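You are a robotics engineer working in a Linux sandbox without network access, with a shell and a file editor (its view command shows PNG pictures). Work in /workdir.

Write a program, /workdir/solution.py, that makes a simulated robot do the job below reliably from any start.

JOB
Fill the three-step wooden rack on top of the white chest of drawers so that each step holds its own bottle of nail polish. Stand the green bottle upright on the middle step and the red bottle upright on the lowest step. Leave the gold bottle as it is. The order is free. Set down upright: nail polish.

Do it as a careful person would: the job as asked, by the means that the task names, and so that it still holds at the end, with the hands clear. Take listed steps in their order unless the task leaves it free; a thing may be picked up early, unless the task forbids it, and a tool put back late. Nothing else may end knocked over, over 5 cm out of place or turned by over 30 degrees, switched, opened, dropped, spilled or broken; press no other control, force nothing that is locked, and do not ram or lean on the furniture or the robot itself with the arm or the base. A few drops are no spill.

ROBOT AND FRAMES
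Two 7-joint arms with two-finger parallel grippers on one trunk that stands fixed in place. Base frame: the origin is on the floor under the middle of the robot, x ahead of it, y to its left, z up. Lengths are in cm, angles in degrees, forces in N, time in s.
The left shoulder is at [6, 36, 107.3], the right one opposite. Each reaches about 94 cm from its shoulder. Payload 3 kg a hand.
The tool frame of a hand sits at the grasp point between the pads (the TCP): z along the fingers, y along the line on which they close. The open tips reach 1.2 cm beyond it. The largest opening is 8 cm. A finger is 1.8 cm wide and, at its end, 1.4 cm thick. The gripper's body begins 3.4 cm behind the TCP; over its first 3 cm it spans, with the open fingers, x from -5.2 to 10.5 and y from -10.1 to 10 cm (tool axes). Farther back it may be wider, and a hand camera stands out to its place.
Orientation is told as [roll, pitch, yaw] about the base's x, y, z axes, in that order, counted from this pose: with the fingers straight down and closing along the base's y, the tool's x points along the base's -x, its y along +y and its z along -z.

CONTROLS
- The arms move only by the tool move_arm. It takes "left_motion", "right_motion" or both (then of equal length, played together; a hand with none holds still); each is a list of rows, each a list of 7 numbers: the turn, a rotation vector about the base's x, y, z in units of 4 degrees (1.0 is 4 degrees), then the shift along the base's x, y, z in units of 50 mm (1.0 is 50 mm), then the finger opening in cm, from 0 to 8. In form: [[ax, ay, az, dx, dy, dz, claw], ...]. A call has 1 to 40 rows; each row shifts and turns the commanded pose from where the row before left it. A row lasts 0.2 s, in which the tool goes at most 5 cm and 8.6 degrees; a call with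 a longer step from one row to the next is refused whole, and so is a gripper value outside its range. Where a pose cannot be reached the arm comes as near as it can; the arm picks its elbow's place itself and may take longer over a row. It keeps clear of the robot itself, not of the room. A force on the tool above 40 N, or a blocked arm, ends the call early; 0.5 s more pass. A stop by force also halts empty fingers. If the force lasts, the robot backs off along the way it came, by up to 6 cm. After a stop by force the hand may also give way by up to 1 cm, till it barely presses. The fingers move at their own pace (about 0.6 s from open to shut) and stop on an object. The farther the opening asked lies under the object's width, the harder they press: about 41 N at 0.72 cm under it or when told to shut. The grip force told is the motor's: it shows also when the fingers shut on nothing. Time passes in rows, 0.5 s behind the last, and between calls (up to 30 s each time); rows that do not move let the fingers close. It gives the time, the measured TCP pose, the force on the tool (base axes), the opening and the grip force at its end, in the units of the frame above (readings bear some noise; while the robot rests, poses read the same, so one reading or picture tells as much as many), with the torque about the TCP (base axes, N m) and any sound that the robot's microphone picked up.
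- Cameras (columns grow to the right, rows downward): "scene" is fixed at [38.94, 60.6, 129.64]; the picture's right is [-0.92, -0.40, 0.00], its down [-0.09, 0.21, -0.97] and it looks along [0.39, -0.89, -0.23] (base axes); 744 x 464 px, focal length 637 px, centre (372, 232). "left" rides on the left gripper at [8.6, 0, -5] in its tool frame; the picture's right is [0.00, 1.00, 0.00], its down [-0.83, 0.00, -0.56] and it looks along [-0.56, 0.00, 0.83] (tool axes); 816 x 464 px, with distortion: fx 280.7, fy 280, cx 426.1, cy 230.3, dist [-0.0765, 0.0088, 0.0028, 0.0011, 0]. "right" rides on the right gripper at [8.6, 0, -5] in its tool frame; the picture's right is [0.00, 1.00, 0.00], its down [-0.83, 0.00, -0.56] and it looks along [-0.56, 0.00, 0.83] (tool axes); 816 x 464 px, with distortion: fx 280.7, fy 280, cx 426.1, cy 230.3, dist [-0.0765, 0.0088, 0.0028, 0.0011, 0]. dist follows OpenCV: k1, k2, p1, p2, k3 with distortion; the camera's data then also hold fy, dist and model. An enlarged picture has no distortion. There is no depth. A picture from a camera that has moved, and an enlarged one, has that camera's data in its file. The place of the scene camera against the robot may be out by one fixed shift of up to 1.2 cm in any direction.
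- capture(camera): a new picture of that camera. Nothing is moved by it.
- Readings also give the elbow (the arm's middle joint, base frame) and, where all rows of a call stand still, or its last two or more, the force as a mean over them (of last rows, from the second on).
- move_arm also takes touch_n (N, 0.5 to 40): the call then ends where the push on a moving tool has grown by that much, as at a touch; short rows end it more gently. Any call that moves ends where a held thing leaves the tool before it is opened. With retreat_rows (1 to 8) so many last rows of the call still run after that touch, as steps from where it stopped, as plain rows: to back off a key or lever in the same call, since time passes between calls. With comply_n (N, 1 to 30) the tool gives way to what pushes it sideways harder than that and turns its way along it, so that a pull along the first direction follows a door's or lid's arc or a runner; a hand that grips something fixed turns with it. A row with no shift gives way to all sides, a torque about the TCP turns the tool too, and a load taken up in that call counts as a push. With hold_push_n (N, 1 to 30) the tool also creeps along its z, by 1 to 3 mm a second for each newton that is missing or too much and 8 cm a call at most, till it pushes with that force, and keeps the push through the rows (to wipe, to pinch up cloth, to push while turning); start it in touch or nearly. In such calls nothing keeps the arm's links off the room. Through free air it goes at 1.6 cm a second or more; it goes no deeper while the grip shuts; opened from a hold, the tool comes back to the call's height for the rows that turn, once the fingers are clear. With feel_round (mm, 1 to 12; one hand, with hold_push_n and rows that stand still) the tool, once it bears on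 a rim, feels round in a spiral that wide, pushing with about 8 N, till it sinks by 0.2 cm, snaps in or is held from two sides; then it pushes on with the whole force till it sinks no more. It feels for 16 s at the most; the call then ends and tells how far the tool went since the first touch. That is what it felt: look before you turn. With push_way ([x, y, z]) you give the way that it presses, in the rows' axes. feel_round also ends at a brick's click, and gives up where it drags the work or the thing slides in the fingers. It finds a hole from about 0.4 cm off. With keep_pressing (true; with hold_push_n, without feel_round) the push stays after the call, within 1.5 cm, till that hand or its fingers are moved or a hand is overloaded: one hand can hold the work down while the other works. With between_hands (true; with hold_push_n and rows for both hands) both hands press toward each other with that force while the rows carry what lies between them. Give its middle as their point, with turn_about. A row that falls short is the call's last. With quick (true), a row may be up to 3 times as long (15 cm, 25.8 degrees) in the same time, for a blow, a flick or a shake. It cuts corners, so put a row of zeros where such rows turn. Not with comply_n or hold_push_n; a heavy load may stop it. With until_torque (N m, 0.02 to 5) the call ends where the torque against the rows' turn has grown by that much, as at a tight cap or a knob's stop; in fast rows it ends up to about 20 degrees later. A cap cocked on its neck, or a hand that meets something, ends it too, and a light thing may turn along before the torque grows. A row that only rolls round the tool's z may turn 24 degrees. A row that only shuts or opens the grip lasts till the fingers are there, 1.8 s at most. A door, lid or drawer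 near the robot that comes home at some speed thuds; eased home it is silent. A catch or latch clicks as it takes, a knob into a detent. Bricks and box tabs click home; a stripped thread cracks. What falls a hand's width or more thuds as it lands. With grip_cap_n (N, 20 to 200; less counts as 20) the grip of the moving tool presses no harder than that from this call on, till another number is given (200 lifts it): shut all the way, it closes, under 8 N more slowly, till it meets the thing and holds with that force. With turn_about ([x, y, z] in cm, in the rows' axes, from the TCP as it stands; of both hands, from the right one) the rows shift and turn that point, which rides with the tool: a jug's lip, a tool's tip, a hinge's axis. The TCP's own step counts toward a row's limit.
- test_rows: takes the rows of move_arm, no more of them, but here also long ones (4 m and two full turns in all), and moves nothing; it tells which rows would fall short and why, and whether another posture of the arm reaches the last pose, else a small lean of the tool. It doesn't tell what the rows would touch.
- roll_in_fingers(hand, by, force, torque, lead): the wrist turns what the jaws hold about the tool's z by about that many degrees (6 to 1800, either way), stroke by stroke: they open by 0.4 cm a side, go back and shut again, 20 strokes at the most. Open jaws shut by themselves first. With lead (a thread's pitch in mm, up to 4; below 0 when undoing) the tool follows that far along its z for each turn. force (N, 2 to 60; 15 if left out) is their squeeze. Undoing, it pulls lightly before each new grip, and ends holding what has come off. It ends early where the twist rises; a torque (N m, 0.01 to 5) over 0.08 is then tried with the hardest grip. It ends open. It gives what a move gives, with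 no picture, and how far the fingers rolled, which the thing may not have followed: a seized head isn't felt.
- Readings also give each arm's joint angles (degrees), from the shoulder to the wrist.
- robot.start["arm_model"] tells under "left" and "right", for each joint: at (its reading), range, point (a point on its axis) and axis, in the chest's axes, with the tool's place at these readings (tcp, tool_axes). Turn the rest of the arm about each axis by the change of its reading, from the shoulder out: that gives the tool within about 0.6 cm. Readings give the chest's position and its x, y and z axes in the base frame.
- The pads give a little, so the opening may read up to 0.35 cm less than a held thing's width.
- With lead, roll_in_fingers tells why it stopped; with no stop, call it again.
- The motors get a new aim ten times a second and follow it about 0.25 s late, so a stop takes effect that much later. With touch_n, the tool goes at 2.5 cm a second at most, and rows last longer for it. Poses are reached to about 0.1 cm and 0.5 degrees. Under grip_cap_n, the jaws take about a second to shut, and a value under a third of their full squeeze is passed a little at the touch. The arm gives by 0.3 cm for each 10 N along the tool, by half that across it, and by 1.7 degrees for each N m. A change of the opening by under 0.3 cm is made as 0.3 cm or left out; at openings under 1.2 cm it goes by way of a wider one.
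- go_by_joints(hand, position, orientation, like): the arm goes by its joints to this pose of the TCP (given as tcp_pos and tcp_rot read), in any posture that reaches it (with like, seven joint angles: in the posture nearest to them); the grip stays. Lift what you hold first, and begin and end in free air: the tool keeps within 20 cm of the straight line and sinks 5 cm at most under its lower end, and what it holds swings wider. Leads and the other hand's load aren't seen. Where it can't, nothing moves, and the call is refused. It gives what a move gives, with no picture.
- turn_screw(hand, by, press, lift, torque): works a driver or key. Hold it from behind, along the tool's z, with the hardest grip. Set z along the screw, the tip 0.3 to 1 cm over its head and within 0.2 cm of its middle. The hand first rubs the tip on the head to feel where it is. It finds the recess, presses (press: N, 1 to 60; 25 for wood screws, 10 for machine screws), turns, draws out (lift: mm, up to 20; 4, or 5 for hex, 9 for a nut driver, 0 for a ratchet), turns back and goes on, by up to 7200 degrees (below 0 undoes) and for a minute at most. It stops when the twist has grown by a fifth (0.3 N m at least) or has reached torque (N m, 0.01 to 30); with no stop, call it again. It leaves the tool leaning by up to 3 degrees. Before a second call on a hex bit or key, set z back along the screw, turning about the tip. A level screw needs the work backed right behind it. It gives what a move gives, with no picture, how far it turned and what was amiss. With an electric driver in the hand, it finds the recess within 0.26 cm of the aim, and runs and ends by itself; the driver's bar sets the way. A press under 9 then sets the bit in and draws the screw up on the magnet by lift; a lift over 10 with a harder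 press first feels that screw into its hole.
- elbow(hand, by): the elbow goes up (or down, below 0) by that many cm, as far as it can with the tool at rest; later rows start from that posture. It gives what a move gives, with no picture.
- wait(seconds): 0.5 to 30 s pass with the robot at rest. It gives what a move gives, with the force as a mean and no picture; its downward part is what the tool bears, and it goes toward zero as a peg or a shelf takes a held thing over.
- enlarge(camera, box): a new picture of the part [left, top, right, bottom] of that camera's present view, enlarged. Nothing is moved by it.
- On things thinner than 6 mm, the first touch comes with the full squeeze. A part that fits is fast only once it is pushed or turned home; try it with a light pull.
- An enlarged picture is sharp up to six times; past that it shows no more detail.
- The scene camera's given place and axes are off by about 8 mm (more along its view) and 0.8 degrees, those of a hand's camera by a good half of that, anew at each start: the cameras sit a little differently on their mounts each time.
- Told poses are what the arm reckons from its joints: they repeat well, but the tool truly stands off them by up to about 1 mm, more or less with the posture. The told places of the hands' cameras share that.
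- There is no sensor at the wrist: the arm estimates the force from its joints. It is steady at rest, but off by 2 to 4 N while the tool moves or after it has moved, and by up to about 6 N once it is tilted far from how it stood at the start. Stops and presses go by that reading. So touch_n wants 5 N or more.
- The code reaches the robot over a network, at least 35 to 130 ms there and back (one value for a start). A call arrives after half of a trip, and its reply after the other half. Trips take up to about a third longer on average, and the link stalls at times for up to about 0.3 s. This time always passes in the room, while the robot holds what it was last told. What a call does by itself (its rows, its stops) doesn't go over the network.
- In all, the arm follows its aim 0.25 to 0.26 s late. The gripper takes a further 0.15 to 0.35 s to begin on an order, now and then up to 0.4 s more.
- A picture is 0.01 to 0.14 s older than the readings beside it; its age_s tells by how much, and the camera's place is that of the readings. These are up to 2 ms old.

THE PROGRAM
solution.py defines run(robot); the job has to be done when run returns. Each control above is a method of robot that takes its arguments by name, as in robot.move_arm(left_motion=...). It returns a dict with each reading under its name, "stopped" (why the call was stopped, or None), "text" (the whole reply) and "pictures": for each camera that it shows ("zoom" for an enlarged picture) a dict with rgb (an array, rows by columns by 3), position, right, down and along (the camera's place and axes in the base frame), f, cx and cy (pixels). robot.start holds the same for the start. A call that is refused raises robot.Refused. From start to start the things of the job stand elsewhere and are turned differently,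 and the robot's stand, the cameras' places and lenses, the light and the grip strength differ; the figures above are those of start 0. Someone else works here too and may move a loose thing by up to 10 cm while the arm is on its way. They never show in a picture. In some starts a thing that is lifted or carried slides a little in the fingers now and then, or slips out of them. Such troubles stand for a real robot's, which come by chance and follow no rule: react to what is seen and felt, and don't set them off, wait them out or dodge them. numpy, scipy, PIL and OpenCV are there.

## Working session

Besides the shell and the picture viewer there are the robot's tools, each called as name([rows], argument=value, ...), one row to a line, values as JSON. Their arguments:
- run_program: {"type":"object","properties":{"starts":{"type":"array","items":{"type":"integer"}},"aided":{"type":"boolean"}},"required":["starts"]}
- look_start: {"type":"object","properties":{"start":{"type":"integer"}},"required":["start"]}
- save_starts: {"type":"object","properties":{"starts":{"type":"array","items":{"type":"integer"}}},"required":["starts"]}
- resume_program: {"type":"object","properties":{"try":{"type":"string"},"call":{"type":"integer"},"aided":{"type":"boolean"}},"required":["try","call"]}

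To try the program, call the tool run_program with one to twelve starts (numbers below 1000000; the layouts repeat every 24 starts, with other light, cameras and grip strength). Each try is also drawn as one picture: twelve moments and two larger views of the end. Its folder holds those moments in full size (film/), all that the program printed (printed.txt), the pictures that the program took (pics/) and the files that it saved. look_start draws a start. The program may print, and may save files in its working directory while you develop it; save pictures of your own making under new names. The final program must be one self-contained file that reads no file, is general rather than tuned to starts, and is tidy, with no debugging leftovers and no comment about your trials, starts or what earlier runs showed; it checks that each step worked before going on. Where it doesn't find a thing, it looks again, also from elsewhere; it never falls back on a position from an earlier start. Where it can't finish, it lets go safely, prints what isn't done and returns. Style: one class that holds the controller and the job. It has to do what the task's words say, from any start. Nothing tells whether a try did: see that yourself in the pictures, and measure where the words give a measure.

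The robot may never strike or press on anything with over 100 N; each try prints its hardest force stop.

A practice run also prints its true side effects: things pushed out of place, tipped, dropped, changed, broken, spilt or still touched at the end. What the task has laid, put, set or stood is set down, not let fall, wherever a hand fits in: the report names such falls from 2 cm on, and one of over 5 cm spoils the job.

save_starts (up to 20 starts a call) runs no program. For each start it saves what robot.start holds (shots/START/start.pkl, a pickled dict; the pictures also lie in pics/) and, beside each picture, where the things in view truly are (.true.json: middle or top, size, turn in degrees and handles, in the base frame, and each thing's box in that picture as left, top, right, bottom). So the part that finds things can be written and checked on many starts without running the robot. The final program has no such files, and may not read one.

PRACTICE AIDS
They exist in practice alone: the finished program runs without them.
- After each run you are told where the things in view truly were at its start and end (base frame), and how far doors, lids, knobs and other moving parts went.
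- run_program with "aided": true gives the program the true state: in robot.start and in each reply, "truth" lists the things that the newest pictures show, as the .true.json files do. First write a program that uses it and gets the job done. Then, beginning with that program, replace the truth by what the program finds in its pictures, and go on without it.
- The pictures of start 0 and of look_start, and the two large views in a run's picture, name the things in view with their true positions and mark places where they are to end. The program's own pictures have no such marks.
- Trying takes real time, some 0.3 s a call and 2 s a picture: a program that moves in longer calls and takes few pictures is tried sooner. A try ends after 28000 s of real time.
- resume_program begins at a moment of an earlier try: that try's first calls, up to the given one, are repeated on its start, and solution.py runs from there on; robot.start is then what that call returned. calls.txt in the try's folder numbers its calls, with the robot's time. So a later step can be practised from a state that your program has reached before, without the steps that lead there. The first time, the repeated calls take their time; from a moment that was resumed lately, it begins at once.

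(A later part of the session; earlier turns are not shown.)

```bash
cd /workdir/dev; sed -n 1,420p core.py
```

```text
"""Stands the green nail polish on the middle step of the rack and the red one on its lowest step.

Lengths are in cm and angles in degrees. A pose is a pair (position, rotation matrix). A bottle
is the middle of its foot and the direction of its axis, and a grip is a bottle in the tool frame.
The rack's frame has its origin under the rack's middle, x towards the top step, y along the steps.
"""

from collections import Counter
from itertools import product
from types import SimpleNamespace

import cv2
import numpy as np
from scipy.optimize import least_squares
from scipy.spatial import cKDTree
from scipy.spatial.transform import Rotation

X, Y, Z = np.eye(3)
UP = Z
FINGERS_DOWN = np.diag([-1.0, 1.0, -1.0])
HANDS = ("right", "left")

# The chest's top counts as level -1, the steps as levels 0 to 2. A lane runs along each level.
CHEST = -1
GOALS = {"green": 1, "red": 0}
LEVEL_NAMES = {0: "lowest", 1: "middle"}
LEVEL_Z = {CHEST: 0.0, 0: 1.2, 1: 4.7, 2: 8.2}
LANE_X = {CHEST: -10.2, 0: -4.8, 1: 0.2, 2: 5.2}
RACK_HALF_LENGTH, RACK_HALF_DEPTH, STEP_DEPTH = 15.0, 7.5, 5.0
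LIP_DEPTH, LIP_HEIGHT = 0.4, 0.6
# The arms keep within these distances from the rack's middle, clear of the walls.
ROOM_BEHIND, ROOM_ASIDE = 10.5, 50.0

# The bottle's parts as cylinders: radius, lower end, upper end.
GLASS, POLISH, CAP = (1.4, 0.0, 3.6), (1.17, 0.8, 1.9), (0.8, 3.6, 6.8)
CAP_TOP_RADIUS, BOTTLE_HEIGHT, GRIP_HEIGHT = 0.765, 6.8, 5.0

# The hand as boxes in the tool frame, with the spacing of their sample points. The y of the
# finger's boxes and of the pad's outline, as the hand's camera sees it, counts from the pad's face.
HAND_BOXES = (((-2.3, -10.1, -6.4), (2.3, 10.1, -3.4), 2.0), ((-3.2, -10.4, -13), (3.2, 10.4, -6.4), 2.5),
              ((-5.2, -2.5, -11), (-3.0, 2.5, -5.0), 2.5), ((7.3, -2.2, -7.7), (10.5, 2.2, -4.2), 2.0),
              ((-7.0, -7.0, -30), (7.0, 7.0, -13), 3.5))
FINGER_BOXES = (((-0.95, 0.0, -1.0), (0.95, 1.45, 1.2), 0.8), ((-1.05, 0.6, -3.4), (1.05, 2.6, -1.0), 1.2))
PAD_OUTLINE = np.array([[1.07, 0.1, 0.76], [1.07, 0.9, 0.76], [1.07, 0.9, -0.77],
                        [1.07, 0.77, -0.77], [-0.63, 0.77, -0.77], [-0.63, 0.1, -0.77]])
WRIST_RADIUS = 7.5

# Angles between the fingers and a bottle's axis, best first; above 0 the camera is at the cap's side.
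STANDING_SLANTS = (30, 38, 22, 46, 52, 12, 58)
LYING_SLANTS = (-40, 65, -65, 90, -90, 110, -110)
# Where a lying bottle is held: the height on its axis, how far beyond the TCP, and its radius there.
LYING_HOLDS = ((5.0, 0.45, CAP[0]), (5.8, 0.75, CAP[0]), (2.0, 0.45, GLASS[0]))

# Heights: of a carried bottle above its level, and of the TCP above the chest.
CARRY_GAP, TRAVEL_HEIGHT, SURVEY_HEIGHT = 1.3, 20.0, 26.0
# In the rack's frame: the hand's places for a survey (x, y, tilt), its place for a close look at
# the rack, the points that it looks at, and how far from the rack a bottle is sought.
VIEWPOINTS = ((-23, -3, 45), (-12, 0, 35), (-23, -14, 42), (-23, 10, 42), (-30, 0, 28), (-6, -12, 35))
NEAR_VIEWPOINT = (-11, 0, 15)
SURVEY_SPOTS = ((-1, 0, 5), (-19, 0, 0))
SEARCH_AREA = (38, 27)

# What a transfer may be for, best first: whether it starts from a standing bottle, and the most tries.
PURPOSES = {"place": (True, 16), "stand up": (False, 8), "lay": (False, 4), "shift": (True, 2)}
MOST_ROUNDS, MOST_DETOURS = 30, 4

# The least matches between model and picture that count as seen.
RACK_SEEN, PADS_SEEN = 0.27, 0.15
BOTTLE_SEEN, POLISH_SEEN, BOTTLE_HELD = 0.22, 0.15, 0.12


class PolishRackJob:
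    """Finds the rack and the bottles, plans each transfer and carries it out under watch."""

    def __init__(self, robot):
        self.robot = robot
        self.reading = robot.start
        self.random = np.random.default_rng(0)
        self.arms = {hand: self.measure_arm(hand) for hand in HANDS}
        self.casts = {camera: np.median(self.chroma(self.log_colours(picture)), axis=(0, 1))
                      for camera, picture in robot.start["pictures"].items()}
        self.profile = self.rack_profile()
        self.hand_points = np.vstack([self.sampled(*box) for box in HAND_BOXES])
        self.finger_points = np.vstack([self.sampled(*box) for box in FINGER_BOXES])
        self.hand = None             # the working hand
        self.opening = 8.0           # the opening asked of its fingers
        self.rack = None             # x, y, z and yaw
        self.bottles = {}            # by colour, as last seen
        self.colour = None           # the bottle that is being worked on
        self.held = None             # its grip, while it is held
        self.firm_x = LANE_X[CHEST]  # how far before the rack the chest is known to reach
        self.tries = Counter()       # by colour and purpose
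        self.setbacks = Counter()    # by hand and grip
        self.fallen = set()          # bottles that were lifted but not set down

    # ------------------------------------------------------------------ geometry

    @staticmethod
    def unit(vector):
        return vector / np.maximum(np.linalg.norm(vector, axis=-1, keepdims=True), 1e-9)

    @staticmethod
    def turn(rotation_vector):
        return Rotation.from_rotvec(rotation_vector, degrees=True).as_matrix()

    @staticmethod
    def angle(first, second):
        sine = np.linalg.norm(np.cross(first, second), axis=-1)
        return np.degrees(np.arctan2(sine, (first * second).sum(axis=-1)))

    @staticmethod
    def angle_about(axis, first, second):
        """The signed angle about an axis from one direction to another."""
        sine = (np.cross(first, second) * axis).sum(axis=-1)
        return np.degrees(np.arctan2(sine, (first * second).sum(axis=-1)))

    def square_to(self, vector, axis):
        """The direction of the part of a vector that is square to an axis."""
        return self.unit(vector - (vector * axis).sum(axis=-1, keepdims=True) * axis)

    def frame(self, axis, direction):
        """A rotation matrix with x along an axis and y towards a direction."""
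        axis, direction = np.broadcast_arrays(axis, self.square_to(direction, axis))
        return np.stack([axis, direction, np.cross(axis, direction)], axis=-1)

    @staticmethod
    def heading(degrees):
        """Level directions, counted from the base's x."""
        radians = np.radians(degrees)
        return np.stack([np.cos(radians), np.sin(radians), 0 * radians], axis=-1)

    @staticmethod
    def sampled(low, high, spacing):
        """Points that fill a box."""
        ticks = [np.linspace(a, b, int(np.ceil((b - a) / spacing)) + 1) for a, b in zip(low, high)]
        return np.array(list(product(*ticks)))

    @staticmethod
    def rack_profile():
        """The corners (x, z) of the rack's cross-section."""
        corners = [(RACK_HALF_DEPTH, LEVEL_Z[2]), (RACK_HALF_DEPTH, 0.0), (-RACK_HALF_DEPTH, 0.0)]
        for level in range(3):
            x, z = level * STEP_DEPTH - RACK_HALF_DEPTH, LEVEL_Z[level]
            corners += [(x, z + LIP_HEIGHT), (x + LIP_DEPTH, z + LIP_HEIGHT), (x + LIP_DEPTH, z)]
            if level < 2:
                corners.append((x + STEP_DEPTH, z))
        return np.array(corners)

    @staticmethod
    def placed(points, racks):
        """Points of the rack's frame in the base frame, for each rack place (x, y, z, yaw)."""
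        yaw = np.radians(racks[:, 3:])
        x, y, z = points.T
        return racks[:, None, :3] + np.stack([x * np.cos(yaw) - y * np.sin(yaw),
                                              x * np.sin(yaw) + y * np.cos(yaw), z + 0 * yaw], -1)

    def from_rack(self, point):
        return self.rack[:3] + self.turn(UP * self.rack[3]) @ np.asarray(point, float)

    def to_rack(self, points):
        return (points - self.rack[:3]) @ self.turn(UP * self.rack[3])

    def level_under(self, point):
        x, y, _ = self.to_rack(point)
        if abs(x) >= RACK_HALF_DEPTH or abs(y) >= RACK_HALF_LENGTH:
            return CHEST
        return int((x + RACK_HALF_DEPTH) // STEP_DEPTH)

    def ground_under(self, point):
        return np.array([point[0], point[1], self.rack[2] + LEVEL_Z[self.level_under(point)]])

    @staticmethod
    def bottle(foot, axis=UP):
        return SimpleNamespace(foot=foot, axis=axis, upright=axis[2] > 0.8)

    @staticmethod
    def along(bottle, height):
        """The point of a bottle's axis at a height above its foot."""
        return bottle.foot + height * bottle.axis

    def miss(self, first, second):
        """How far apart the caps of two bottles are."""
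        return np.linalg.norm(self.along(first, GRIP_HEIGHT) - self.along(second, GRIP_HEIGHT))

    def core(self, bottle):
        """Points along a bottle's axis, inside it."""
        return self.along(bottle, np.linspace(1.0, BOTTLE_HEIGHT - 0.3, 8)[:, None])

    def across(self, bottle):
        """Two directions square to a bottle's axis and to each other."""
        return self.frame(bottle.axis, np.eye(3)[np.argmin(np.abs(bottle.axis))]).T[1:]

    def ring(self, bottle, radius, height):
        """Points on a circle round a bottle's axis."""
        circle = radius * self.heading(np.arange(0, 360, 30))[:, :2]
        return self.along(bottle, height) + circle @ self.across(bottle)

    def gap_under(self, bottle):
        """The height of a bottle above the level beneath its glass."""
        lowest = min(bottle.foot[2], self.along(bottle, GLASS[2])[2]) - GLASS[0] * np.hypot(*bottle.axis[:2])
        return lowest - self.ground_under(self.along(bottle, GLASS[2] / 2))[2]

    def rack_distances(self, points):
        """How far points are from the rack's wood."""
        local, gaps = self.to_rack(points), []
        for level in range(3):
            front, height = level * STEP_DEPTH - RACK_HALF_DEPTH, LEVEL_Z[level]
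            for back, top in ((RACK_HALF_DEPTH, height), (front + LIP_DEPTH, height + LIP_HEIGHT)):
                nearest = np.clip(local, (front, -RACK_HALF_LENGTH, 0), (back, RACK_HALF_LENGTH, top))
                gaps.append(np.linalg.norm(local - nearest, axis=1))
        return np.min(gaps, axis=0)

    def rests(self, bottle):
        """Whether a bottle can be where it is: on the level beneath it and not inside the rack."""
        return abs(self.gap_under(bottle)) < 0.7 and self.rack_distances(self.core(bottle)).min() > 0.2

    def stands_free(self, bottle):
        """Whether a bottle stands straight on the chest or on a step, clear of the lips."""
        return (self.angle(bottle.axis, UP) < 8 and abs(self.gap_under(bottle)) < 0.4
                and self.rack_distances(self.ring(bottle, GLASS[0] - 0.2, 0.4)).min() > 0.05)

    def resting(self, bottle):
        """A bottle as it would stand or lie flat on the level beneath its glass."""
        height = self.ground_under(self.along(bottle, GLASS[2] / 2))[2]
        ground = np.append(bottle.foot[:2], height)
        if bottle.upright:
            return self.bottle(ground)
        return self.bottle(ground + GLASS[0] * UP, self.square_to(bottle.axis, UP))

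    # ------------------------------------------------------------------ pictures

    @staticmethod
    def log_colours(picture):
        return np.log(cv2.GaussianBlur(picture["rgb"].astype(np.float32), (0, 0), 1.0) + 6.0)

    @staticmethod
    def chroma(logs):
        return logs[..., :2] - logs[..., 1:]

    def view(self, picture, camera):
        """A picture as maps of how dark, wooden, red and green it is, with its camera's place."""
        logs = self.log_colours(picture)
        chroma = self.chroma(logs) - self.casts[camera]
        warm, yellow = chroma[..., 0], chroma[..., 1]
        dark, wood = -logs.mean(axis=2) / 0.7, np.clip(np.minimum(warm / 0.15, yellow / 0.28), 0, 1.2)
        maps = {"dark": dark, "wood": wood, "cap": dark - 0.7 * wood,
                "red": np.clip((warm - 1.5 * np.abs(yellow + 0.03)) / 0.35, 0, 1.3),
                "green": np.clip(np.minimum(-warm / 0.22, yellow / 0.08 + 0.2), 0, 1.3)}
        eye = np.array(picture["position"])
        axes = np.array([picture["right"], picture["down"], picture["along"]])
        if camera in HANDS:
            eye, axes = self.camera_place(camera)
        return SimpleNamespace(maps={name: np.float32(image) for name, image in maps.items()},
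                               eye=eye, axes=axes, f=picture["f"],
                               centre=np.array([picture["cx"], picture["cy"]]))

    def camera_place(self, hand):
        """The position and axes of a hand's camera in the base frame."""
        position, rotation = self.pose(hand)
        arm = self.arms[hand]
        return position + rotation @ arm.eye, arm.eye_axes @ rotation.T

    def look(self, camera=None, at=None, radius=0.0):
        """A new picture: the whole view, or enlarged to so many cm around a point."""
        camera = camera or self.hand
        lens = self.robot.start["pictures"][camera]
        size = np.array(lens["rgb"].shape[1::-1], float)
        corner, box = np.zeros(2), size
        if at is not None:
            eye, axes = self.camera_place(camera)
            local = axes @ (at - eye)
            scale = lens["f"] / max(local[2], 1.0)
            box = size * np.clip(2 * radius * scale / size[1], 0.25, 1.0)
            middle = local[:2] * scale + [lens["cx"], lens["cy"]]
            corner = np.clip(middle - box / 2, 0, size - box)
        reply = self.robot.enlarge(camera=camera, box=[int(v) for v in (*corner, *(corner + box))])
        return self.view(reply["pictures"]["zoom"], camera)

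    @staticmethod
    def project(view, points):
        """The pixels and depths of points in a view."""
        local = (points - view.eye) @ view.axes.T
        depth = np.maximum(local[..., 2:], 0.5)
        return local[..., :2] / depth * view.f + view.centre, depth

    def in_view(self, view, points):
        pixels = self.project(view, points)[0]
        return np.all((pixels > 0) & (pixels < view.maps["dark"].shape[::-1]), axis=-1)

    @staticmethod
    def ray(view, pixel):
        return np.append((pixel - view.centre) / view.f, 1.0) @ view.axes

    @staticmethod
    def blobs(view, name, least_area):
        """The pixels of each patch of a colour, the largest first."""
        mask = cv2.morphologyEx(np.uint8(view.maps[name] > 0.5), cv2.MORPH_CLOSE, np.ones((3, 3)))
        count, labels, stats, _ = cv2.connectedComponentsWithStats(mask)
        order = sorted(range(1, count), key=lambda i: -stats[i, cv2.CC_STAT_AREA])
        return [np.argwhere(labels == i)[:, ::-1] for i in order[:8]
                if stats[i, cv2.CC_STAT_AREA] >= least_area]

    def contrast(self, view, name, outlines, reach):
        """For each closed outline, how much higher a map is just inside it than just outside."""
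        pixels, depth = self.project(view, outlines)
        following = np.roll(pixels, -1, axis=1)
        middle, side = (pixels + following) / 2, following - pixels
        length = np.linalg.norm(side, axis=2)
        area = (pixels[..., 0] * following[..., 1] - pixels[..., 1] * following[..., 0]).sum(axis=1)
        outward = self.unit(side[..., ::-1] * [1, -1]) * np.sign(area)[:, None, None]
        step = outward * np.maximum(reach * view.f / depth, 1.6)
        inner, outer = (cv2.remap(view.maps[name], np.float32(spot), None, cv2.INTER_LINEAR,
                                  borderValue=np.nan) for spot in (middle - step, middle + step))
        return (np.nan_to_num(np.tanh(inner - outer)) * length).sum(axis=1) / (length.sum(axis=1) + 1e-9)

    def climb(self, score, size, reach, tries=160, rounds=18):
        """Searches coarse to fine for the parameters, each of spread 1, with the best score."""
        mean, spread = np.zeros(size), np.eye(size)
        for index in range(rounds):
            trials = self.random.multivariate_normal(mean, spread, tries)
            trials[0] = mean
            scores = score(trials, reach * 0.75 ** index) - 0.002 * (trials ** 2).sum(axis=1)
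            best = trials[np.argsort(-scores)[:18]]
            spread = 0.35 * spread + 0.65 * (best - mean).T @ (best - mean) / len(best)
            mean = best.mean(axis=0)
        return mean

    @staticmethod
    def subdivided(corners, spacing):
        """Points along the sides of a closed polygon."""
        return np.vstack([np.linspace(a, b, int(np.linalg.norm(b - a) / spacing) + 1, endpoint=False)
                          for a, b in zip(corners, np.roll(corners, -1, axis=0))])

    # ------------------------------------------------------------------ finding things

    def fit_pads(self):
        """Corrects the told place of the hand's camera by where it sees the finger pads, if it does."""
        arm = self.arms[self.hand]
        position, rotation = self.pose()
        view = self.look(at=position, radius=3.8)
        pad = self.subdivided(PAD_OUTLINE, 0.1) + [0, self.width() / 2, 0]
        pads = [pad, pad * [1, -1, 1]]
        roll_axis = arm.eye_axes[2]

        def score(trials, reach):
            turns = self.turn(np.outer(0.4 * trials[:, 3], roll_axis))
            moved = [arm.eye + (p - arm.eye - 0.5 * trials[:, None, :3]) @ turns for p in pads]
            return sum(self.contrast(view, "dark", position + p @ rotation.T, reach) for p in moved) / 2

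        best = self.climb(score, 4, 0.4, tries=600, rounds=22)
        seen = score(best[None], 0.04)[0] > PADS_SEEN
        if seen:
            arm.eye = arm.eye + 0.5 * best[:3]
            arm.eye_axes = arm.eye_axes @ self.turn(0.4 * best[3] * roll_axis).T
        return seen

    def fit_camera_aim(self, views, pivots):
        """Turns the hand's camera about the fingers till views from afar and nearby agree on the rack."""
        arm = self.arms[self.hand]
        outlines = [self.rack_outline(view, self.rack) for view in views]

        def score(trials, reach):
            total = 0.0
            for view, pivot, outline in zip(views, pivots, outlines):
                points = self.placed(outline, self.rack + 0.5 * trials[:, :4]) - pivot
                turns = self.turn(0.5 * trials[:, 4:] @ view.axes[:2])
                total += self.contrast(view, "wood", pivot + points @ turns, reach)
            return total

        best = self.climb(score, 6, 0.8, tries=200, rounds=28)
        seen = score(best[None], 0.2)[0] > RACK_SEEN * len(views)
        if seen:
            turn = self.turn(0.5 * best[4:] @ arm.eye_axes[:2])
            arm.eye, arm.eye_axes = turn @ arm.eye, arm.eye_axes @ turn.T
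            self.rack = self.rack + 0.5 * best[:4]
        return seen

    def rack_ends(self):
        """The corners of the rack's two end faces."""
        return [np.insert(self.profile, 1, y, axis=1) for y in (-RACK_HALF_LENGTH, RACK_HALF_LENGTH)]

    def rack_outline(self, view, rack):
        """The points of the rack's edges that make up its outline in a view, in order."""
        near, far = self.rack_ends()
        faces = [near, far] + [np.array([near[i - 1], near[i], far[i], far[i - 1]]) for i in range(len(near))]
        edges = np.vstack([self.subdivided(face, 0.2) for face in faces])

        def pixels(points):
            return self.project(view, self.placed(points, rack[None])[0])[0]

        spots = pixels(edges)
        low, scale = spots.min(axis=0), 800 / np.ptp(spots, axis=0).max()
        canvas = np.zeros((810, 810), np.uint8)
        for face in faces:
            cv2.fillPoly(canvas, [np.int32(np.round((pixels(face) - low) * scale + 5))], 1)
        border = max(cv2.findContours(canvas, cv2.RETR_EXTERNAL, cv2.CHAIN_APPROX_NONE)[0], key=len)
        return edges[cKDTree((spots - low) * scale + 5).query(border[::10, 0])[1]]

    def fit_rack(self, view, rack, spread):
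        """The rack's place near a guess that best matches the wood in a view, and the match."""
        spread = np.array(spread, float)
        outline = self.rack_outline(view, rack)

        def score(trials, reach):
            return self.contrast(view, "wood", self.placed(outline, rack + trials * spread), reach)

        best = self.climb(score, 4, spread[0], tries=120)
        return rack + best * spread, score(best[None], 0.2)[0]

    def guess_racks(self, view, blob):
        """Rack places whose extent in the picture is most like that of a patch of wood."""
        corners = np.vstack(self.rack_ends())
        directions = self.heading(np.arange(0, 360, 15)).T[:2]
        extent = (blob @ directions).max(axis=0)
        middle = view.eye + self.ray(view, blob.mean(axis=0)) * view.f * np.sqrt(380 / len(blob))

        def misfit(rack):
            pixels = self.project(view, self.placed(corners, rack[None])[0])[0]
            return (pixels @ directions).max(axis=0) - extent
```

```bash
cd /workdir/dev; sed -n 420,780p core.py
```

```text
        fits = [least_squares(misfit, np.append(middle - 4 * UP, yaw), loss="soft_l1", f_scale=2, max_nfev=25)
                for yaw in (-60, 0, 60)]
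        return [fit.x for fit in sorted(fits, key=lambda fit: fit.cost)[:2]]

    def find_rack(self, view):
        """Looks for the rack anywhere in a view; keeps its place if it is seen."""
        guesses = [guess for blob in self.blobs(view, "wood", 1500)[:3]
                   for guess in self.guess_racks(view, blob)
                   if 30 < guess[0] < 120 and abs(guess[1]) < 80 and 50 < guess[2] < 120]
        fits = [self.fit_rack(view, guess, (0.7, 0.7, 0.7, 1.5)) for guess in guesses]
        rack, match = max(fits, key=lambda fit: fit[1], default=(None, 0.0))
        if match > RACK_SEEN:
            height_known = self.hand is not None and self.arms[self.hand].calibrated
            if height_known:
                rack[2] = self.rack[2]
            self.rack = self.fit_rack(view, rack, (0.3, 0.3, 0.0 if height_known else 0.3, 0.4))[0]
        return match > RACK_SEEN

    def confirm_rack(self):
        """Refines the rack's place from close by; tells whether it still stands where it stood."""
        view = self.look()
        rack, match = self.fit_rack(view, self.rack, (0.3, 0.3, 0.0, 0.5))
        share = self.in_view(view, self.placed(self.rack_outline(view, rack), rack[None])[0]).mean()
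        unmoved = match > RACK_SEEN * share and np.abs(self.to_rack(rack[:3])).max() < 1.2
        if unmoved:
            self.rack = rack
        return unmoved

    def bottle_match(self, view, colour, feet, axes, reach):
        """How well the outlines of bottles with these feet and axes match a view."""
        sweep, rungs = np.linspace(-1, 1, 15), np.linspace(0, 1, 7)[1:-1]
        eye_height = ((view.eye - feet) * axes).sum(axis=1, keepdims=True)
        aside = view.eye - feet - eye_height * axes
        frame = self.frame(axes, aside).transpose(0, 2, 1)

        def points(radius, angles, heights):
            angles, heights = np.broadcast_arrays(angles + 0 * eye_height, heights)
            local = np.stack([heights, radius * np.cos(angles), radius * np.sin(angles)], axis=-1)
            return feet[:, None] + local @ frame

        def outline(radius, low, high):
            edge = np.arccos(radius / np.maximum(np.linalg.norm(aside, axis=1, keepdims=True), radius))
            near, far = edge * sweep, np.pi + (np.pi - edge) * sweep
            return np.hstack([points(radius, np.where(eye_height > low, near, -far), low),
                              points(radius, edge, low + (high - low) * rungs),
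                              points(radius, np.where(eye_height > high, far, -near), high),
                              points(radius, -edge, high + (low - high) * rungs)])

        top = points(CAP_TOP_RADIUS, np.linspace(0, 2 * np.pi, 32, endpoint=False), CAP[2])
        # Seen from one end, the cap's glossy side mirrors its surroundings and only its top is dark.
        sideways = np.clip((self.angle(axes[0], view.eye - feet[0]) - 22) / 30, 0, 1)
        return (0.55 * sideways * self.contrast(view, "cap", outline(*CAP), reach)
                + 0.55 * (1 - sideways) * self.contrast(view, "cap", top, reach)
                - 0.2 * self.contrast(view, "wood", outline(*GLASS), reach)
                + 0.45 * self.contrast(view, colour, outline(*POLISH), max(reach, 0.12)))

    def shows_polish(self, view, colour, bottle):
        """Whether a view has the colour where the bottle's polish would be."""
        points = np.vstack([self.ring(bottle, 0.9, height) for height in (1.0, 1.4, 1.8)])
        pixels = np.float32(self.project(view, points)[0])
        return cv2.remap(view.maps[colour], pixels[None], None, cv2.INTER_LINEAR).mean() > POLISH_SEEN

    def fit_bottle(self, views, colour, guess, pivot, shifts, leans, tries=160):
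        """The bottle near a guess that best matches some views, and the sum of the matches.

        Shifts are the directions in which it may be moved and leans the axes about which it may
        be turned at the pivot, each as long as its spread.
        """
        shifts, leans = np.reshape(shifts, (-1, 3)), np.reshape(leans, (-1, 3))

        def bottles(trials):
            turns = self.turn(trials[:, len(shifts):] @ leans)
            feet = guess.foot + trials[:, :len(shifts)] @ shifts - pivot
            return pivot + (turns @ feet[..., None])[..., 0], turns @ guess.axis

        def score(trials, reach):
            return sum(self.bottle_match(view, colour, *bottles(trials), reach) for view in views)

        best = self.climb(score, len(shifts) + len(leans), 0.35, tries)[None]
        feet, axes = bottles(best)
        return SimpleNamespace(bottle=self.bottle(feet[0], axes[0]), match=score(best, 0.1)[0])

    def refit_resting(self, views, colour, guess):
        """Fits a bottle that stands or lies on the same support as the guess."""
        leans = () if guess.upright else 9 * UP
        return self.fit_bottle(views, colour, guess, self.along(guess, 4.0), [0.5 * X, 0.5 * Y], leans)

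    def resting_guesses(self, view, colour):
        """For each patch of a colour, bottles that stand or lie there on the chest or on a step."""
        least_area = 0.3 * (view.f / (view.eye[2] - self.rack[2])) ** 2
        for blob, height in product(self.blobs(view, colour, least_area), LEVEL_Z.values()):
            ray = self.ray(view, blob.mean(axis=0))
            polish = view.eye + ray * (self.rack[2] + height + GLASS[0] - view.eye[2]) / min(ray[2], -0.05)
            if np.any(np.abs(self.to_rack(polish)[:2]) > SEARCH_AREA):
                continue
            yield self.bottle(polish - GLASS[0] * UP)
            axes = np.array([axis for axis in self.heading(np.arange(0, 360, 10))
                             if self.rests(self.bottle(polish - 1.1 * axis, axis))])
            if len(axes):
                best = axes[np.argmax(self.bottle_match(view, colour, polish - 1.1 * axes, axes, 0.3))]
                yield self.bottle(polish - 1.1 * best, best)

    def candidates(self, view, colour, expected):
        """The fits of a colour's bottle that a view allows, where it is expected or anywhere else."""
        guesses = [*expected, *self.resting_guesses(view, colour)]
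        fits = [self.refit_resting([view], colour, guess) for guess in guesses]
        return [fit for fit in fits if fit.match > BOTTLE_SEEN and self.rests(fit.bottle)
                and self.shows_polish(view, colour, fit.bottle)]

    def plain_bottle(self, candidates):
        """The best candidate, if it stands free and no different one matches nearly as well."""
        best = max(candidates, key=lambda fit: fit.match, default=None)
        rivals = [fit for fit in candidates
                  if fit.match > 0.85 * best.match and self.miss(fit.bottle, best.bottle) > 1.5]
        return best.bottle if best and self.stands_free(best.bottle) and not rivals else None

    def triangulated_bottle(self, views, colour, candidates):
        """The bottle, standing, lying or leaning, on which views from several places agree."""
        starts, fits = [], []
        for candidate in sorted(candidates, key=lambda fit: -fit.match):
            if all(self.miss(candidate.bottle, start) > 1.5 for start in starts):
                starts.append(candidate.bottle)
        for start in starts[:4]:
            middle = self.along(start, BOTTLE_HEIGHT / 2)
            showing = [view for view in views if self.in_view(view, middle)] or views
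            leans = 20 * self.across(start)
            fit = self.fit_bottle(showing, colour, start, middle, 0.8 * np.eye(3), leans, 300)
            flat = self.refit_resting(showing, colour, self.resting(fit.bottle))
            propped = self.rack_distances(self.core(fit.bottle)).min() < 2.2
            fits.append(fit if propped and flat.match < 0.88 * fit.match else flat)
        best = max(fits, key=lambda fit: fit.match, default=None)
        return best.bottle if best and best.match > 2 * BOTTLE_SEEN else None

    def see_between_fingers(self, guess):
        """The fit of the bottle that should now be between the fingers."""
        position, rotation = self.pose()
        view = self.look(at=self.along(guess, 4.0), radius=4.2)
        return self.fit_bottle([view], self.colour, guess, position, 0.2 * np.eye(3), 1.5 * rotation[:, 1])

    def see_slip(self, before):
        """The fit of the held bottle: as it hung before, unless slid or tilted matches clearly better."""
        position, rotation = self.pose()
        side = rotation[:, 1]
        view = self.look(at=self.along(before, 4.0), radius=4.2)
        slid = self.bottle(before.foot - UP, before.axis)
        shifts = np.array([UP, np.cross(side, UP), side])
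        fits = [self.fit_bottle([view], self.colour, guess, position, shifts * spreads, lean * side, tries)
                for guess, spreads, lean, tries in ((before, 0.03, 0.3, 60),
                                                    (slid, [[0.7], [0.03], [0.03]], 2.0, 200),
                                                    (slid, [[0.7], [0.3], [0.03]], 15.0, 400))]
        return fits[np.argmax([fit.match + favour for fit, favour in zip(fits, (0.06, 0.03, 0.0))])]

    # ------------------------------------------------------------------ the arms

    def measure_arm(self, hand):
        """The lengths of an arm's links and the told place of its camera in the tool frame."""
        start = self.robot.start
        model, picture = start["arm_model"][hand], start["pictures"][hand]
        shoulder, elbow, wrist = (np.array(model["point"][i]) for i in (0, 3, 4))
        tool_z, to_tool = np.array(model["tool_axes"][2]), np.array(model["tcp"]) - wrist
        kink = self.angle(wrist - elbow, np.array(model["axis"][4]))
        position, rotation = self.pose(hand)
        return SimpleNamespace(
            shoulder=shoulder @ np.array(start["chest axes"]) + start["chest position"],
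            upper=np.linalg.norm(elbow - shoulder), fore=np.linalg.norm(wrist - elbow),
            kink=min(kink, 180 - kink), tool=to_tool @ tool_z,
            offset=np.linalg.norm(np.cross(to_tool, tool_z)), twists=model["range"][6],
            sense=np.sign(model["axis"][6] @ tool_z), calibrated=False,
            eye=(picture["position"] - position) @ rotation,
            eye_axes=np.array([picture["right"], picture["down"], picture["along"]]) @ rotation)

    def pose(self, hand=None):
        hand = hand or self.hand
        turn = Rotation.from_euler("xyz", self.reading[f"{hand}_tcp_rot"], degrees=True)
        return np.array(self.reading[f"{hand}_tcp_pos"]), turn.as_matrix() @ FINGERS_DOWN

    def width(self):
        return self.reading[f"{self.hand}_grip_width"]

    def posture(self, hand, pose):
        """How an arm, kept in one plane, stands at poses, and the strain (infinite out of reach)."""
        arm, (position, rotation) = self.arms[hand], pose
        tool_z = rotation[..., 2]
        outward = self.square_to(position - arm.shoulder, tool_z)
        wrist = position - arm.tool * tool_z - arm.offset * outward
        span, line = np.linalg.norm(wrist - arm.shoulder, axis=-1), self.unit(wrist - arm.shoulder)
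        cosine = (span ** 2 + arm.fore ** 2 - arm.upper ** 2) / (2 * span * arm.fore)
        bend = self.angle(line, tool_z) - np.degrees(np.arccos(np.clip(cosine, -1, 1))) - arm.kink
        lean = self.angle(self.square_to(tool_z, line), self.square_to(-UP, line))
        low, high = arm.twists
        twist = low + (arm.sense * self.angle_about(tool_z, -outward, rotation[..., 0]) - low) % 360
        spare, leeway = arm.upper + arm.fore - span, np.minimum(twist - low, high - twist)
        strain = (3 * np.maximum(2.5 - spare, 0) + np.maximum(5 - bend, 0) / 10 + (lean / 25) ** 2
                  + np.maximum(45 - leeway, 0) / 10)
        reachable = (spare > 0.25) & (bend > -24) & (lean < 70) & (leeway > 6)
        strain = np.where(reachable, strain, np.inf)
        return SimpleNamespace(strain=strain, wrist=wrist, bend=bend, twist=twist)

    def between(self, hand, first, second, step, turn_step):
        """Poses in even steps to the second pose, rolling the way that the last joint allows."""
        (start, begin), (goal, end) = first, second
        swing = self.unit(np.cross(begin[:, 2], end[:, 2])) * self.angle(begin[:, 2], end[:, 2])
        roll = self.angle_about(end[:, 2], self.turn(swing) @ begin[:, 0], end[:, 0])
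        twist = self.arms[hand].sense * (self.posture(hand, second).twist - self.posture(hand, first).twist)
        if abs(roll) > 60:
            roll += 360 * np.round((twist - roll) / 360)
        count = max(np.linalg.norm(goal - start) / step, np.hypot(np.linalg.norm(swing), roll) / turn_step)
        return [(start + share * (goal - start),
                 self.turn(share * swing) @ begin @ self.turn(share * roll * Z))
                for share in np.linspace(0, 1, int(count) + 2)[1:]]

    def play(self, rows, **options):
        """Plays rows of turn and shift on the working hand; tells whether they ran to their end."""
        rows = [[*map(float, row), self.opening] for row in rows]
        for first in range(0, len(rows), 40):
            self.reading = self.robot.move_arm(**{f"{self.hand}_motion": rows[first:first + 40]}, **options)
            if self.reading["stopped"]:
                return False
        return True

    def move(self, pose, step=3.0, **options):
        """Moves the tool straight to a pose; tells whether it got there unhindered."""
        for _ in range(2):
            poses = [self.pose(), *self.between(self.hand, self.pose(), pose, step, 2 * step)]
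            rows = [[*Rotation.from_matrix(end @ begin.T).as_rotvec(degrees=True) / 4, *(goal - start) / 5]
                    for (start, begin), (goal, end) in zip(poses, poses[1:])]
            if not self.play(rows, **options):
                return False
            if np.linalg.norm(self.pose()[0] - pose[0]) < 0.3:
                return True
        return False

    def shift(self, offset, **options):
        position, rotation = self.pose()
        return self.move((position + offset, rotation), **options)

    def set_fingers(self, opening):
        """Opens or shuts the fingers, and waits longer if they have not opened that far."""
        self.opening = opening
        for _ in range(3):
            self.play(np.zeros((4, 6)))
            if self.width() > opening - 0.4:
                break

    def is_high(self):
        return self.pose()[0][2] > self.rack[2] + TRAVEL_HEIGHT - 2

    def rise(self):
        """Takes the empty hand up to where it may swing freely; tells whether it is there."""
        for _ in range(3):
            if not self.is_high():
                position, rotation = self.pose()
                missing = self.rack[2] + TRAVEL_HEIGHT - position[2]
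                self.shift(missing * (UP - 0.15 * rotation[:, 2] * [1, 1, 0]))
        return self.is_high()

    def swing_to(self, hand, pose):
        """Takes a hand to a pose in free air, with the elbow up; tells whether it got there."""
        arm, posture = self.arms[hand], self.posture(hand, pose)
        azimuth = self.angle_about(UP, X, (posture.wrist - arm.shoulder) * [1, 1, 0])
        like = [float(angle) for angle in (arm.sense * azimuth, 15, 0, 105, 0, posture.bend, posture.twist)]
        orientation = Rotation.from_matrix(pose[1] @ FINGERS_DOWN).as_euler("xyz", degrees=True)
        try:
            self.reading = self.robot.go_by_joints(hand=hand, position=pose[0].tolist(),
                                                   orientation=orientation.tolist(), like=like)
        except self.robot.Refused:
            return False
        return np.linalg.norm(self.pose(hand)[0] - pose[0]) < 1.5

    def use(self, hand):
        """Makes a hand the working one and parks the other before its own shoulder."""
        if hand != self.hand:
            if self.hand and self.rack is not None:
                self.rise()
            other = HANDS[1 - HANDS.index(hand)]
            self.swing_to(other, (self.arms[other].shoulder + [40, 0, 21], FINGERS_DOWN))
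            self.hand, self.opening = hand, 8.0

    def facing(self, position, tilt, aside=0.0):
        """A pose of the working hand with its camera up, tilted away from the shoulder."""
        azimuth = self.angle_about(UP, X, (position - self.arms[self.hand].shoulder) * [1, 1, 0])
        return position, self.turn(UP * (0.6 * azimuth + aside + 180)) @ self.turn(Y * tilt) @ FINGERS_DOWN

    # ------------------------------------------------------------------ planning

    def grips(self, bottle):
        """The ways to hold a bottle, best first: by its cap or, when it lies, by its glass or its ends."""
        if bottle.upright:
            holds, slants, play = [(GRIP_HEIGHT, 0.0, CAP[0])], STANDING_SLANTS, 2.0
        else:
            holds, slants, play = LYING_HOLDS, LYING_SLANTS, 1.4
        for (height, depth, radius), slant in product(holds, slants):
            axis = self.turn(-slant * Y) @ -Z
            if height > GLASS[2] or abs(slant) > 60:
                yield SimpleNamespace(foot=depth * self.square_to(Z, axis) - height * axis, axis=axis,
                                      width=2 * radius, opening=2 * radius + play)
        if not bottle.upright:
            for depth, axis in product((0.7, 1.2), (Y, -Y)):
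                yield SimpleNamespace(foot=depth * Z - BOTTLE_HEIGHT / 2 * axis, axis=axis,
                                      width=BOTTLE_HEIGHT, opening=8.0)

    def holding(self, grip, bottle, direction):
        """The poses that hold a bottle in a grip, with the fingers coming in along directions."""
        rotation = self.frame(bottle.axis, direction) @ self.frame(grip.axis, Z).T
        return bottle.foot - rotation @ grip.foot, rotation

    def held_at(self, grip, pose):
        """The bottle that a grip holds at a pose."""
        return self.bottle(pose[0] + pose[1] @ grip.foot, pose[1] @ grip.axis)

    @staticmethod
    def hovering(pose):
        """The pose from which the fingers come down to a pose."""
        return pose[0] - 3.0 * pose[1][:, 2] + 3.0 * UP, pose[1]

    def distances(self, points):
        """How far points are from the chest, the walls, the rack, its top row and the other bottles."""
        local = self.to_rack(points)
        top_row = np.clip(local, (LANE_X[2] - GLASS[0], -RACK_HALF_LENGTH, 0),
                          (RACK_HALF_DEPTH, RACK_HALF_LENGTH, LEVEL_Z[2] + BOTTLE_HEIGHT))
        gaps = [local[:, 2], ROOM_BEHIND - local[:, 0], ROOM_ASIDE - np.abs(local[:, 1]),
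                self.rack_distances(points), np.linalg.norm(local - top_row, axis=1)]
        for other in self.other_bottles():
            heights = np.clip((points - other.foot) @ other.axis, 0, BOTTLE_HEIGHT - GLASS[0])
            gaps.append(np.linalg.norm(points - self.along(other, heights[:, None]), axis=1) - GLASS[0] - 0.6)
        return np.min(gaps, axis=0)

    def other_bottles(self):
        return [bottle for colour, bottle in self.bottles.items() if colour != self.colour]

    def room(self, hand, pose, opening):
        """The least room round a hand at a pose, beyond a margin that grows from the fingertips."""
        finger = self.finger_points + opening / 2 * Y
        points = np.vstack([self.hand_points, finger, finger * [1, -1, 1]])
        margins = 0.15 + 0.08 * np.linalg.norm(points * [1, 0.5, 1], axis=1)
        wrist_room = self.distances(self.posture(hand, pose).wrist[None])[0] - WRIST_RADIUS - 0.8
        return min((self.distances(pose[0] + points @ pose[1].T) - margins).min(), wrist_room)

    def stances(self, hand, grip, targets, most, favoured=None):
        """The best few ways for a hand to stand at one of some (bottle, cost) pairs with a grip."""
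        options = []
        for bottle, cost in targets:
            leans = np.outer(np.arange(-60, 61, 5), bottle.axis)
            directions = self.heading(np.arange(0, 360, 5)) if bottle.upright else self.turn(leans) @ -UP
            positions, rotations = self.holding(grip, bottle, directions)
            strains = self.posture(hand, (positions, rotations)).strain
            if favoured is None:
                strains += 0.02 * self.angle(directions, bottle.foot - self.arms[hand].shoulder)
            else:
                strains += 0.2 * self.angle(directions, favoured)
            options += [SimpleNamespace(cost=cost + strains[i], bottle=bottle, direction=directions[i],
                                        pose=(positions[i], rotations[i]))
                        for i in np.flatnonzero(strains < np.inf)]
        clear = []
        for option in sorted(options, key=lambda option: option.cost)[:150]:
            room = self.room(hand, option.pose, grip.opening)
            if room > 0 and self.room(hand, self.hovering(option.pose), grip.opening) > 0:
                option.cost += 3 * max(0.6 - room, 0)
                clear.append(option)
            if len(clear) == most:
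```

```bash
cd /workdir/dev; sed -n 780,1115p core.py
```

```text
            if len(clear) == most:
                break
        return clear

    def stairs(self, start, goal):
        """Places for an upright bottle's foot from start to goal, close above the chest and the steps."""
        first, last = self.level_under(start), self.level_under(goal)
        (x, y, z), (goal_x, goal_y, _) = self.to_rack(start), self.to_rack(goal)
        corners = [(x, y, max(LEVEL_Z[first], z))]
        if first == CHEST and x > LANE_X[CHEST]:
            corners.append((LANE_X[CHEST], y, corners[0][2]))
        for level in range(first, last, 1 if last > first else -1):
            following = level + (1 if last > first else -1)
            height = LEVEL_Z[max(level, following)]
            corners += [(LANE_X[level], goal_y, corners[-1][2]), (LANE_X[level], goal_y, height),
                        (LANE_X[following], goal_y, height)]
        corners.append((goal_x, goal_y, corners[-1][2]))
        corners.append((goal_x, goal_y, LEVEL_Z[last]))
        feet = [self.from_rack(corner) + CARRY_GAP * UP for corner in corners]
        distinct = np.linalg.norm(np.diff(feet, axis=0), axis=1) > 0.8
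        return [feet[i] for i in np.flatnonzero(distinct)] + feet[-1:]

    def way(self, hand, grip, pose, place):
        """The poses that carry the bottle from a pose to just above its place."""
        bottle, end = self.held_at(grip, pose), self.holding(grip, place.bottle, place.direction)
        if bottle.upright and place.bottle.upright:
            feet = self.stairs(bottle.foot, place.bottle.foot)
            directions = [pose[1][:, 2]] + [place.direction] * (len(feet) - 1)
            corners = [self.holding(grip, self.bottle(foot), direction)
                       for foot, direction in zip(feet, directions)]
        else:
            height = max(pose[0][2], end[0][2]) + 2.5
            raised, above = (np.append(position[:2], height) for position in (pose[0], end[0]))
            corners = [(raised, pose[1]), (above, pose[1]), (above, end[1]),
                       (end[0] + CARRY_GAP * UP, end[1])]
        return corners[:1] + [stop for first, second in zip(corners, corners[1:])
                              for stop in self.between(hand, first, second, 6.0, 50.0)]

    def is_free(self, hand, grip, way):
        """Whether the arm can follow a way without the hand or the bottle touching anything."""
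        glass = np.vstack([self.ring(grip, GLASS[0], height) for height in GLASS[1:]])
        poses = [pose for first, second in zip(way, way[1:])
                 for pose in self.between(hand, first, second, 1.5, 10.0)]
        postures = [self.posture(hand, pose) for pose in [way[0], *poses]]
        return (all(posture.strain < np.inf for posture in postures)
                and np.all(np.abs(np.diff([posture.twist for posture in postures])) < 45)
                and all(self.distances(pose[0] + glass @ pose[1].T).min() > 0.3 for pose in poses)
                and all(self.room(hand, pose, grip.width) > 0 for pose in poses))

    def spots(self, places, cost, axis=UP):
        """(bottle, cost) pairs for places (x, y) on the rack or chest that keep off the other bottles."""
        for x, y in places:
            ground = self.ground_under(self.from_rack((x, y, 0)))
            apart = min((np.linalg.norm((self.along(other, 2.5) - ground)[:2])
                         for other in self.other_bottles()), default=np.inf)
            foot = ground if axis[2] > 0.95 else ground + GLASS[0] * UP - BOTTLE_HEIGHT / 2 * axis
            on_edge = x > LANE_X[CHEST] and abs(y) > RACK_HALF_LENGTH - 2
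            if apart > 4.5 and not on_edge:
                yield self.bottle(foot, axis), cost(x, y) + 0.4 * max(9 - apart, 0)

    def targets(self, hand, purpose):
        """Where a bottle may go: to its step, upright onto the chest, or lying within easy reach."""
        x, y, _ = self.to_rack(self.bottles[self.colour].foot)

        def step_cost(_, b):
            return 0.025 * b ** 2 + 2 * max(abs(b) - 11, 0) + 0.15 * abs(b - y)

        def chest_cost(a, b):
            return 0.15 * np.hypot(a - x, b - y)

        if purpose == "place":
            return list(self.spots(product([LANE_X[GOALS[self.colour]]], range(-13, 14)), step_cost))
        places = [(a, b) for a in np.linspace(LANE_X[CHEST] - 2, self.firm_x, 3) for b in range(-10, 11, 4)
                  if purpose != "shift" or np.hypot(a - x, b - y) > 4]
        if purpose != "lay":
            return list(self.spots(places, chest_cost))
        homeward = self.square_to(self.arms[hand].shoulder - self.rack[:3], UP)
        return [(bottle, cost + 0.03 * abs(turn)) for turn in range(-120, 121, 40)
                for bottle, cost in self.spots(places, chest_cost, self.turn(turn * UP) @ homeward)]

    def plan_for(self, purpose):
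        """The easiest transfer of the present bottle that serves a purpose, if there is one."""
        bottle, plans = self.bottles[self.colour], []
        for hand in HANDS:
            targets = self.targets(hand, purpose)
            for rank, grip in enumerate(self.grips(bottle)):
                picks = self.stances(hand, grip, [(bottle, 0.0)], 6)
                places = self.stances(hand, grip, targets, 12) if picks else []
                cost = 6 * (hand != self.hand) + 5 * self.setbacks[hand, rank] + 0.3 * rank
                plans += [SimpleNamespace(purpose=purpose, hand=hand, rank=rank, grip=grip, pick=pick,
                                          place=place, cost=cost + pick.cost + place.cost)
                          for pick, place in product(picks, places)]
        for plan in sorted(plans, key=lambda plan: plan.cost)[:300]:
            if self.is_free(plan.hand, plan.grip, self.way(plan.hand, plan.grip, plan.pick.pose, plan.place)):
                return plan
        return None

    def plan(self):
        """The next transfer: onto a step if that can be done, else one that prepares for it."""
        waiting = [colour for colour in GOALS if colour in self.bottles and not self.is_placed(colour)]
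        for (purpose, (upright, most)), colour in product(PURPOSES.items(), waiting):
            if self.bottles[colour].upright == upright and self.tries[colour, purpose] < most:
                self.colour = colour
                plan = self.plan_for(purpose)
                if plan:
                    return plan
        return None

    # ------------------------------------------------------------------ the job

    def locate_rack(self):
        """Finds the rack roughly, in the first pictures or else by looking round with a hand."""
        if self.find_rack(self.view(self.robot.start["pictures"]["scene"], "scene")):
            return True
        if any(self.find_rack(self.look(camera)) for camera in HANDS):
            return True
        for hand, aside in product(HANDS, (0, 30, -30)):
            self.use(hand)
            self.swing_to(hand, self.facing(self.arms[hand].shoulder * [1, 0.5, 1] + [52, 0, 21], 50, aside))
            if self.find_rack(self.look()):
                return True
        return False

    def calibrate(self):
        """Corrects the told place of the hand's camera by the pads and by the rack from two places."""
        pads_seen, afar = self.fit_pads(), self.pose()
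        view = self.look(at=self.from_rack(SURVEY_SPOTS[0]), radius=13)
        if self.move(self.facing(self.from_rack(NEAR_VIEWPOINT), 38)):
            rack_seen = self.fit_camera_aim([view, self.look()], [afar[0], self.pose()[0]])
            self.arms[self.hand].calibrated = pads_seen and rack_seen
        self.move(afar)

    def viewpoints(self):
        """Takes the open hand to one place after another from which it sees the rack."""
        rack_seen = False
        for x, y, tilt in VIEWPOINTS if self.rise() else ():
            sense = self.arms[self.hand].sense
            if self.swing_to(self.hand, self.facing(self.from_rack((x, sense * y, SURVEY_HEIGHT)), tilt)):
                if self.width() < 7.5:
                    self.set_fingers(8.0)
                rack_seen = rack_seen or self.find_rack(self.look())
                if rack_seen:
                    yield

    def survey(self, thorough):
        """Finds the bottles: from one place if both plainly stand there, else from three or more."""
        expected, self.bottles = self.bottles, {}
        views, candidates = [], {colour: [] for colour in GOALS}
        for count, _ in enumerate(self.viewpoints(), 1):
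            if not self.arms[self.hand].calibrated:
                self.calibrate()
            for spot in SURVEY_SPOTS:
                views.append(self.look(at=self.from_rack(spot), radius=13))
                for colour in GOALS:
                    guesses = [expected[colour]] if colour in expected else []
                    candidates[colour] += self.candidates(views[-1], colour, guesses)
            found = {colour: self.triangulated_bottle(views, colour, fits) if count >= 3
                     else self.plain_bottle(fits) for colour, fits in candidates.items()}
            self.bottles = {colour: bottle for colour, bottle in found.items() if bottle}
            if len(self.bottles) == len(GOALS) and (count >= 3 or not thorough):
                break

    def is_placed(self, colour):
        """Whether a bottle stands free on its step, and has not just fallen there."""
        bottle = self.bottles.get(colour)
        return (bottle is not None and colour not in self.fallen and self.stands_free(bottle)
                and self.level_under(bottle.foot) == GOALS[colour])

    def reach_for(self, plan):
        """Brings the open fingers round the bottle, looking at it on the way; None if it has moved."""
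        bottle, grip, direction = plan.pick.bottle, plan.grip, plan.pick.direction
        position, rotation = self.hovering(plan.pick.pose)
        if not self.swing_to(self.hand, (np.append(position[:2], self.rack[2] + TRAVEL_HEIGHT), rotation)):
            self.setbacks[plan.hand, plan.rank] += 1
            return None
        self.opening = grip.opening
        for near in (False, True):
            view = self.look(at=self.along(bottle, BOTTLE_HEIGHT / 2), radius=6)
            fit = self.refit_resting([view], self.colour, bottle)
            if fit.match < BOTTLE_SEEN or self.miss(fit.bottle, bottle) > 1.5:
                return None
            bottle = self.bottles[self.colour] = fit.bottle
            pose = self.holding(grip, bottle, direction)
            if not (self.move(pose, 1.5, touch_n=10) if near else self.move(self.hovering(pose))):
                self.setbacks[plan.hand, plan.rank] += 1
                return None
        return bottle if self.confirms(self.see_between_fingers(bottle), bottle) else None

    def confirms(self, fit, bottle):
        """Whether a fit shows the bottle with its cap where it was thought to be."""
        return fit.match > BOTTLE_HELD and self.miss(fit.bottle, bottle) < 1.0

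    def grasp(self, grip, bottle):
        """Shuts the fingers on the bottle; tells whether they hold it as planned."""
        self.set_fingers(0.0)
        fit = self.see_between_fingers(bottle)
        if abs(self.width() - grip.width) > 0.4 or not self.confirms(fit, bottle):
            return False
        self.held = SimpleNamespace(**vars(self.in_tool_frame(bottle)), width=grip.width,
                                    opening=grip.opening, seen=self.in_tool_frame(fit.bottle))
        self.held.foot[1] = grip.foot[1]
        return True

    def in_tool_frame(self, bottle):
        position, rotation = self.pose()
        return SimpleNamespace(foot=(bottle.foot - position) @ rotation, axis=bottle.axis @ rotation)

    def check_grip(self):
        """Looks at the carried bottle and notes how it hangs; tells whether the grip is as it was."""
        if self.width() < 0.8:
            self.held = None
            return False
        before = self.held_at(self.held.seen, self.pose())
        fit = self.see_slip(before)
        if fit.match < BOTTLE_HELD:
            return False
        unchanged = self.miss(fit.bottle, before) < 0.4 and self.angle(fit.bottle.axis, before.axis) < 7
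        if not unchanged:
            self.held.seen = self.in_tool_frame(fit.bottle)
            self.held.foot, self.held.axis = self.held.seen.foot, self.held.seen.axis
        return unchanged

    def carry(self, place):
        """Carries the bottle to just above its place; tells whether all went as planned."""
        spot, rack_confirmed = self.to_rack(place.bottle.foot), self.level_under(place.bottle.foot) == CHEST
        correction = np.zeros(3)
        for position, rotation in self.way(self.hand, self.held, self.pose(), place):
            over_rack = self.level_under(self.held_at(self.held, (position, rotation)).foot) != CHEST
            if over_rack and not rack_confirmed:
                rack_confirmed = self.confirm_rack()
                if not rack_confirmed:
                    return False
                correction = (self.from_rack(spot) - place.bottle.foot) * [1, 1, 0]
            arrived = self.move((position + correction, rotation), 1.5)
            if not (self.check_grip() and arrived):
                return False
        return True

    def lower(self):
        """Lowers the bottle till it touches; tells whether it does so, still held, about where it should."""
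        for touch in (5, 8):
            self.shift(-(self.foot_gap() + 1.2) * UP, step=0.3, touch_n=touch)
            if self.width() < 0.8 or self.foot_gap() < 0.4:
                break
        return self.width() > 0.8 and self.foot_gap() < 1.8

    def foot_gap(self):
        """The height of the held bottle above the level beneath it."""
        return self.gap_under(self.held_at(self.held, self.pose()))

    def let_go(self, opening):
        """Opens the fingers and backs off."""
        if self.held:
            self.bottles[self.colour] = self.resting(self.held_at(self.held, self.pose()))
        self.set_fingers(opening)
        self.held = None
        self.move(self.hovering(self.pose()), 1.5)

    def nearest_place(self):
        """The nearest place to which the held bottle can be brought as it now hangs, if any."""
        pose = self.pose()
        bottle = self.resting(self.held_at(self.held, pose))
        x, y, _ = self.to_rack(bottle.foot)
        if bottle.upright:
            lanes = [min(x, LANE_X[CHEST]), LANE_X[0], LANE_X[1]]
        else:
            lanes = [min(x, LANE_X[CHEST] - 3)]
        places = product(lanes, y + np.arange(-4, 5, 2))
        targets = self.spots(places, lambda a, b: np.hypot(a - x, b - y), bottle.axis)
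        for place in self.stances(self.hand, self.held, targets, 30, pose[1][:, 2]):
            if self.is_free(self.hand, self.held, self.way(self.hand, self.held, pose, place)):
                return place
        return None

    def deliver(self, place):
        """Brings the held bottle to its place or, after a slip, to the nearest; tells if it is set down."""
        for _ in range(MOST_DETOURS):
            if self.carry(place) and self.lower():
                return True
            if self.width() < 0.8:
                return False
            place = self.nearest_place()
            if place is None:
                break
        return self.lower()

    def transfer(self, plan):
        """Takes a bottle to its place and backs off; tells whether it was taken and set down."""
        self.tries[self.colour, plan.purpose] += 1
        bottle, set_down = self.reach_for(plan), False
        if bottle and self.grasp(plan.grip, bottle):
            self.fallen.add(self.colour)
            set_down = self.deliver(plan.place)
        elif bottle:
            self.setbacks[plan.hand, plan.rank] += 1
        if set_down:
            self.fallen.remove(self.colour)
        if not self.is_high():
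            self.let_go(plan.grip.opening)
        return set_down

    def work(self):
        """Surveys and transfers in turn, till a survey shows both bottles on their steps."""
        if not self.locate_rack():
            return
        self.use(self.hand or HANDS[0])
        self.survey(thorough=False)
        self.firm_x = min([self.firm_x] + [self.to_rack(bottle.foot)[0] for bottle in self.bottles.values()])
        in_doubt = False
        for _ in range(MOST_ROUNDS):
            plan = self.plan()
            if plan is None and (in_doubt or all(map(self.is_placed, GOALS))):
                return
            if plan and plan.hand != self.hand:
                self.use(plan.hand)
            else:
                in_doubt = plan is None or not self.transfer(plan)
            self.survey(thorough=in_doubt)

    def run(self):
        """Does the job and prints how each bottle was last seen."""
        try:
            self.work()
        except self.robot.Refused as refusal:
            print(f"The robot refused a call: {refusal}")
            if self.held:
                self.lower()
                self.let_go(self.held.opening)
                self.rise()
        for colour, level in GOALS.items():
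            state = "stands" if self.is_placed(colour) else "is NOT seen standing"
            print(f"The {colour} bottle {state} on the {LEVEL_NAMES[level]} step.")


def run(robot):
    PolishRackJob(robot).run()
```

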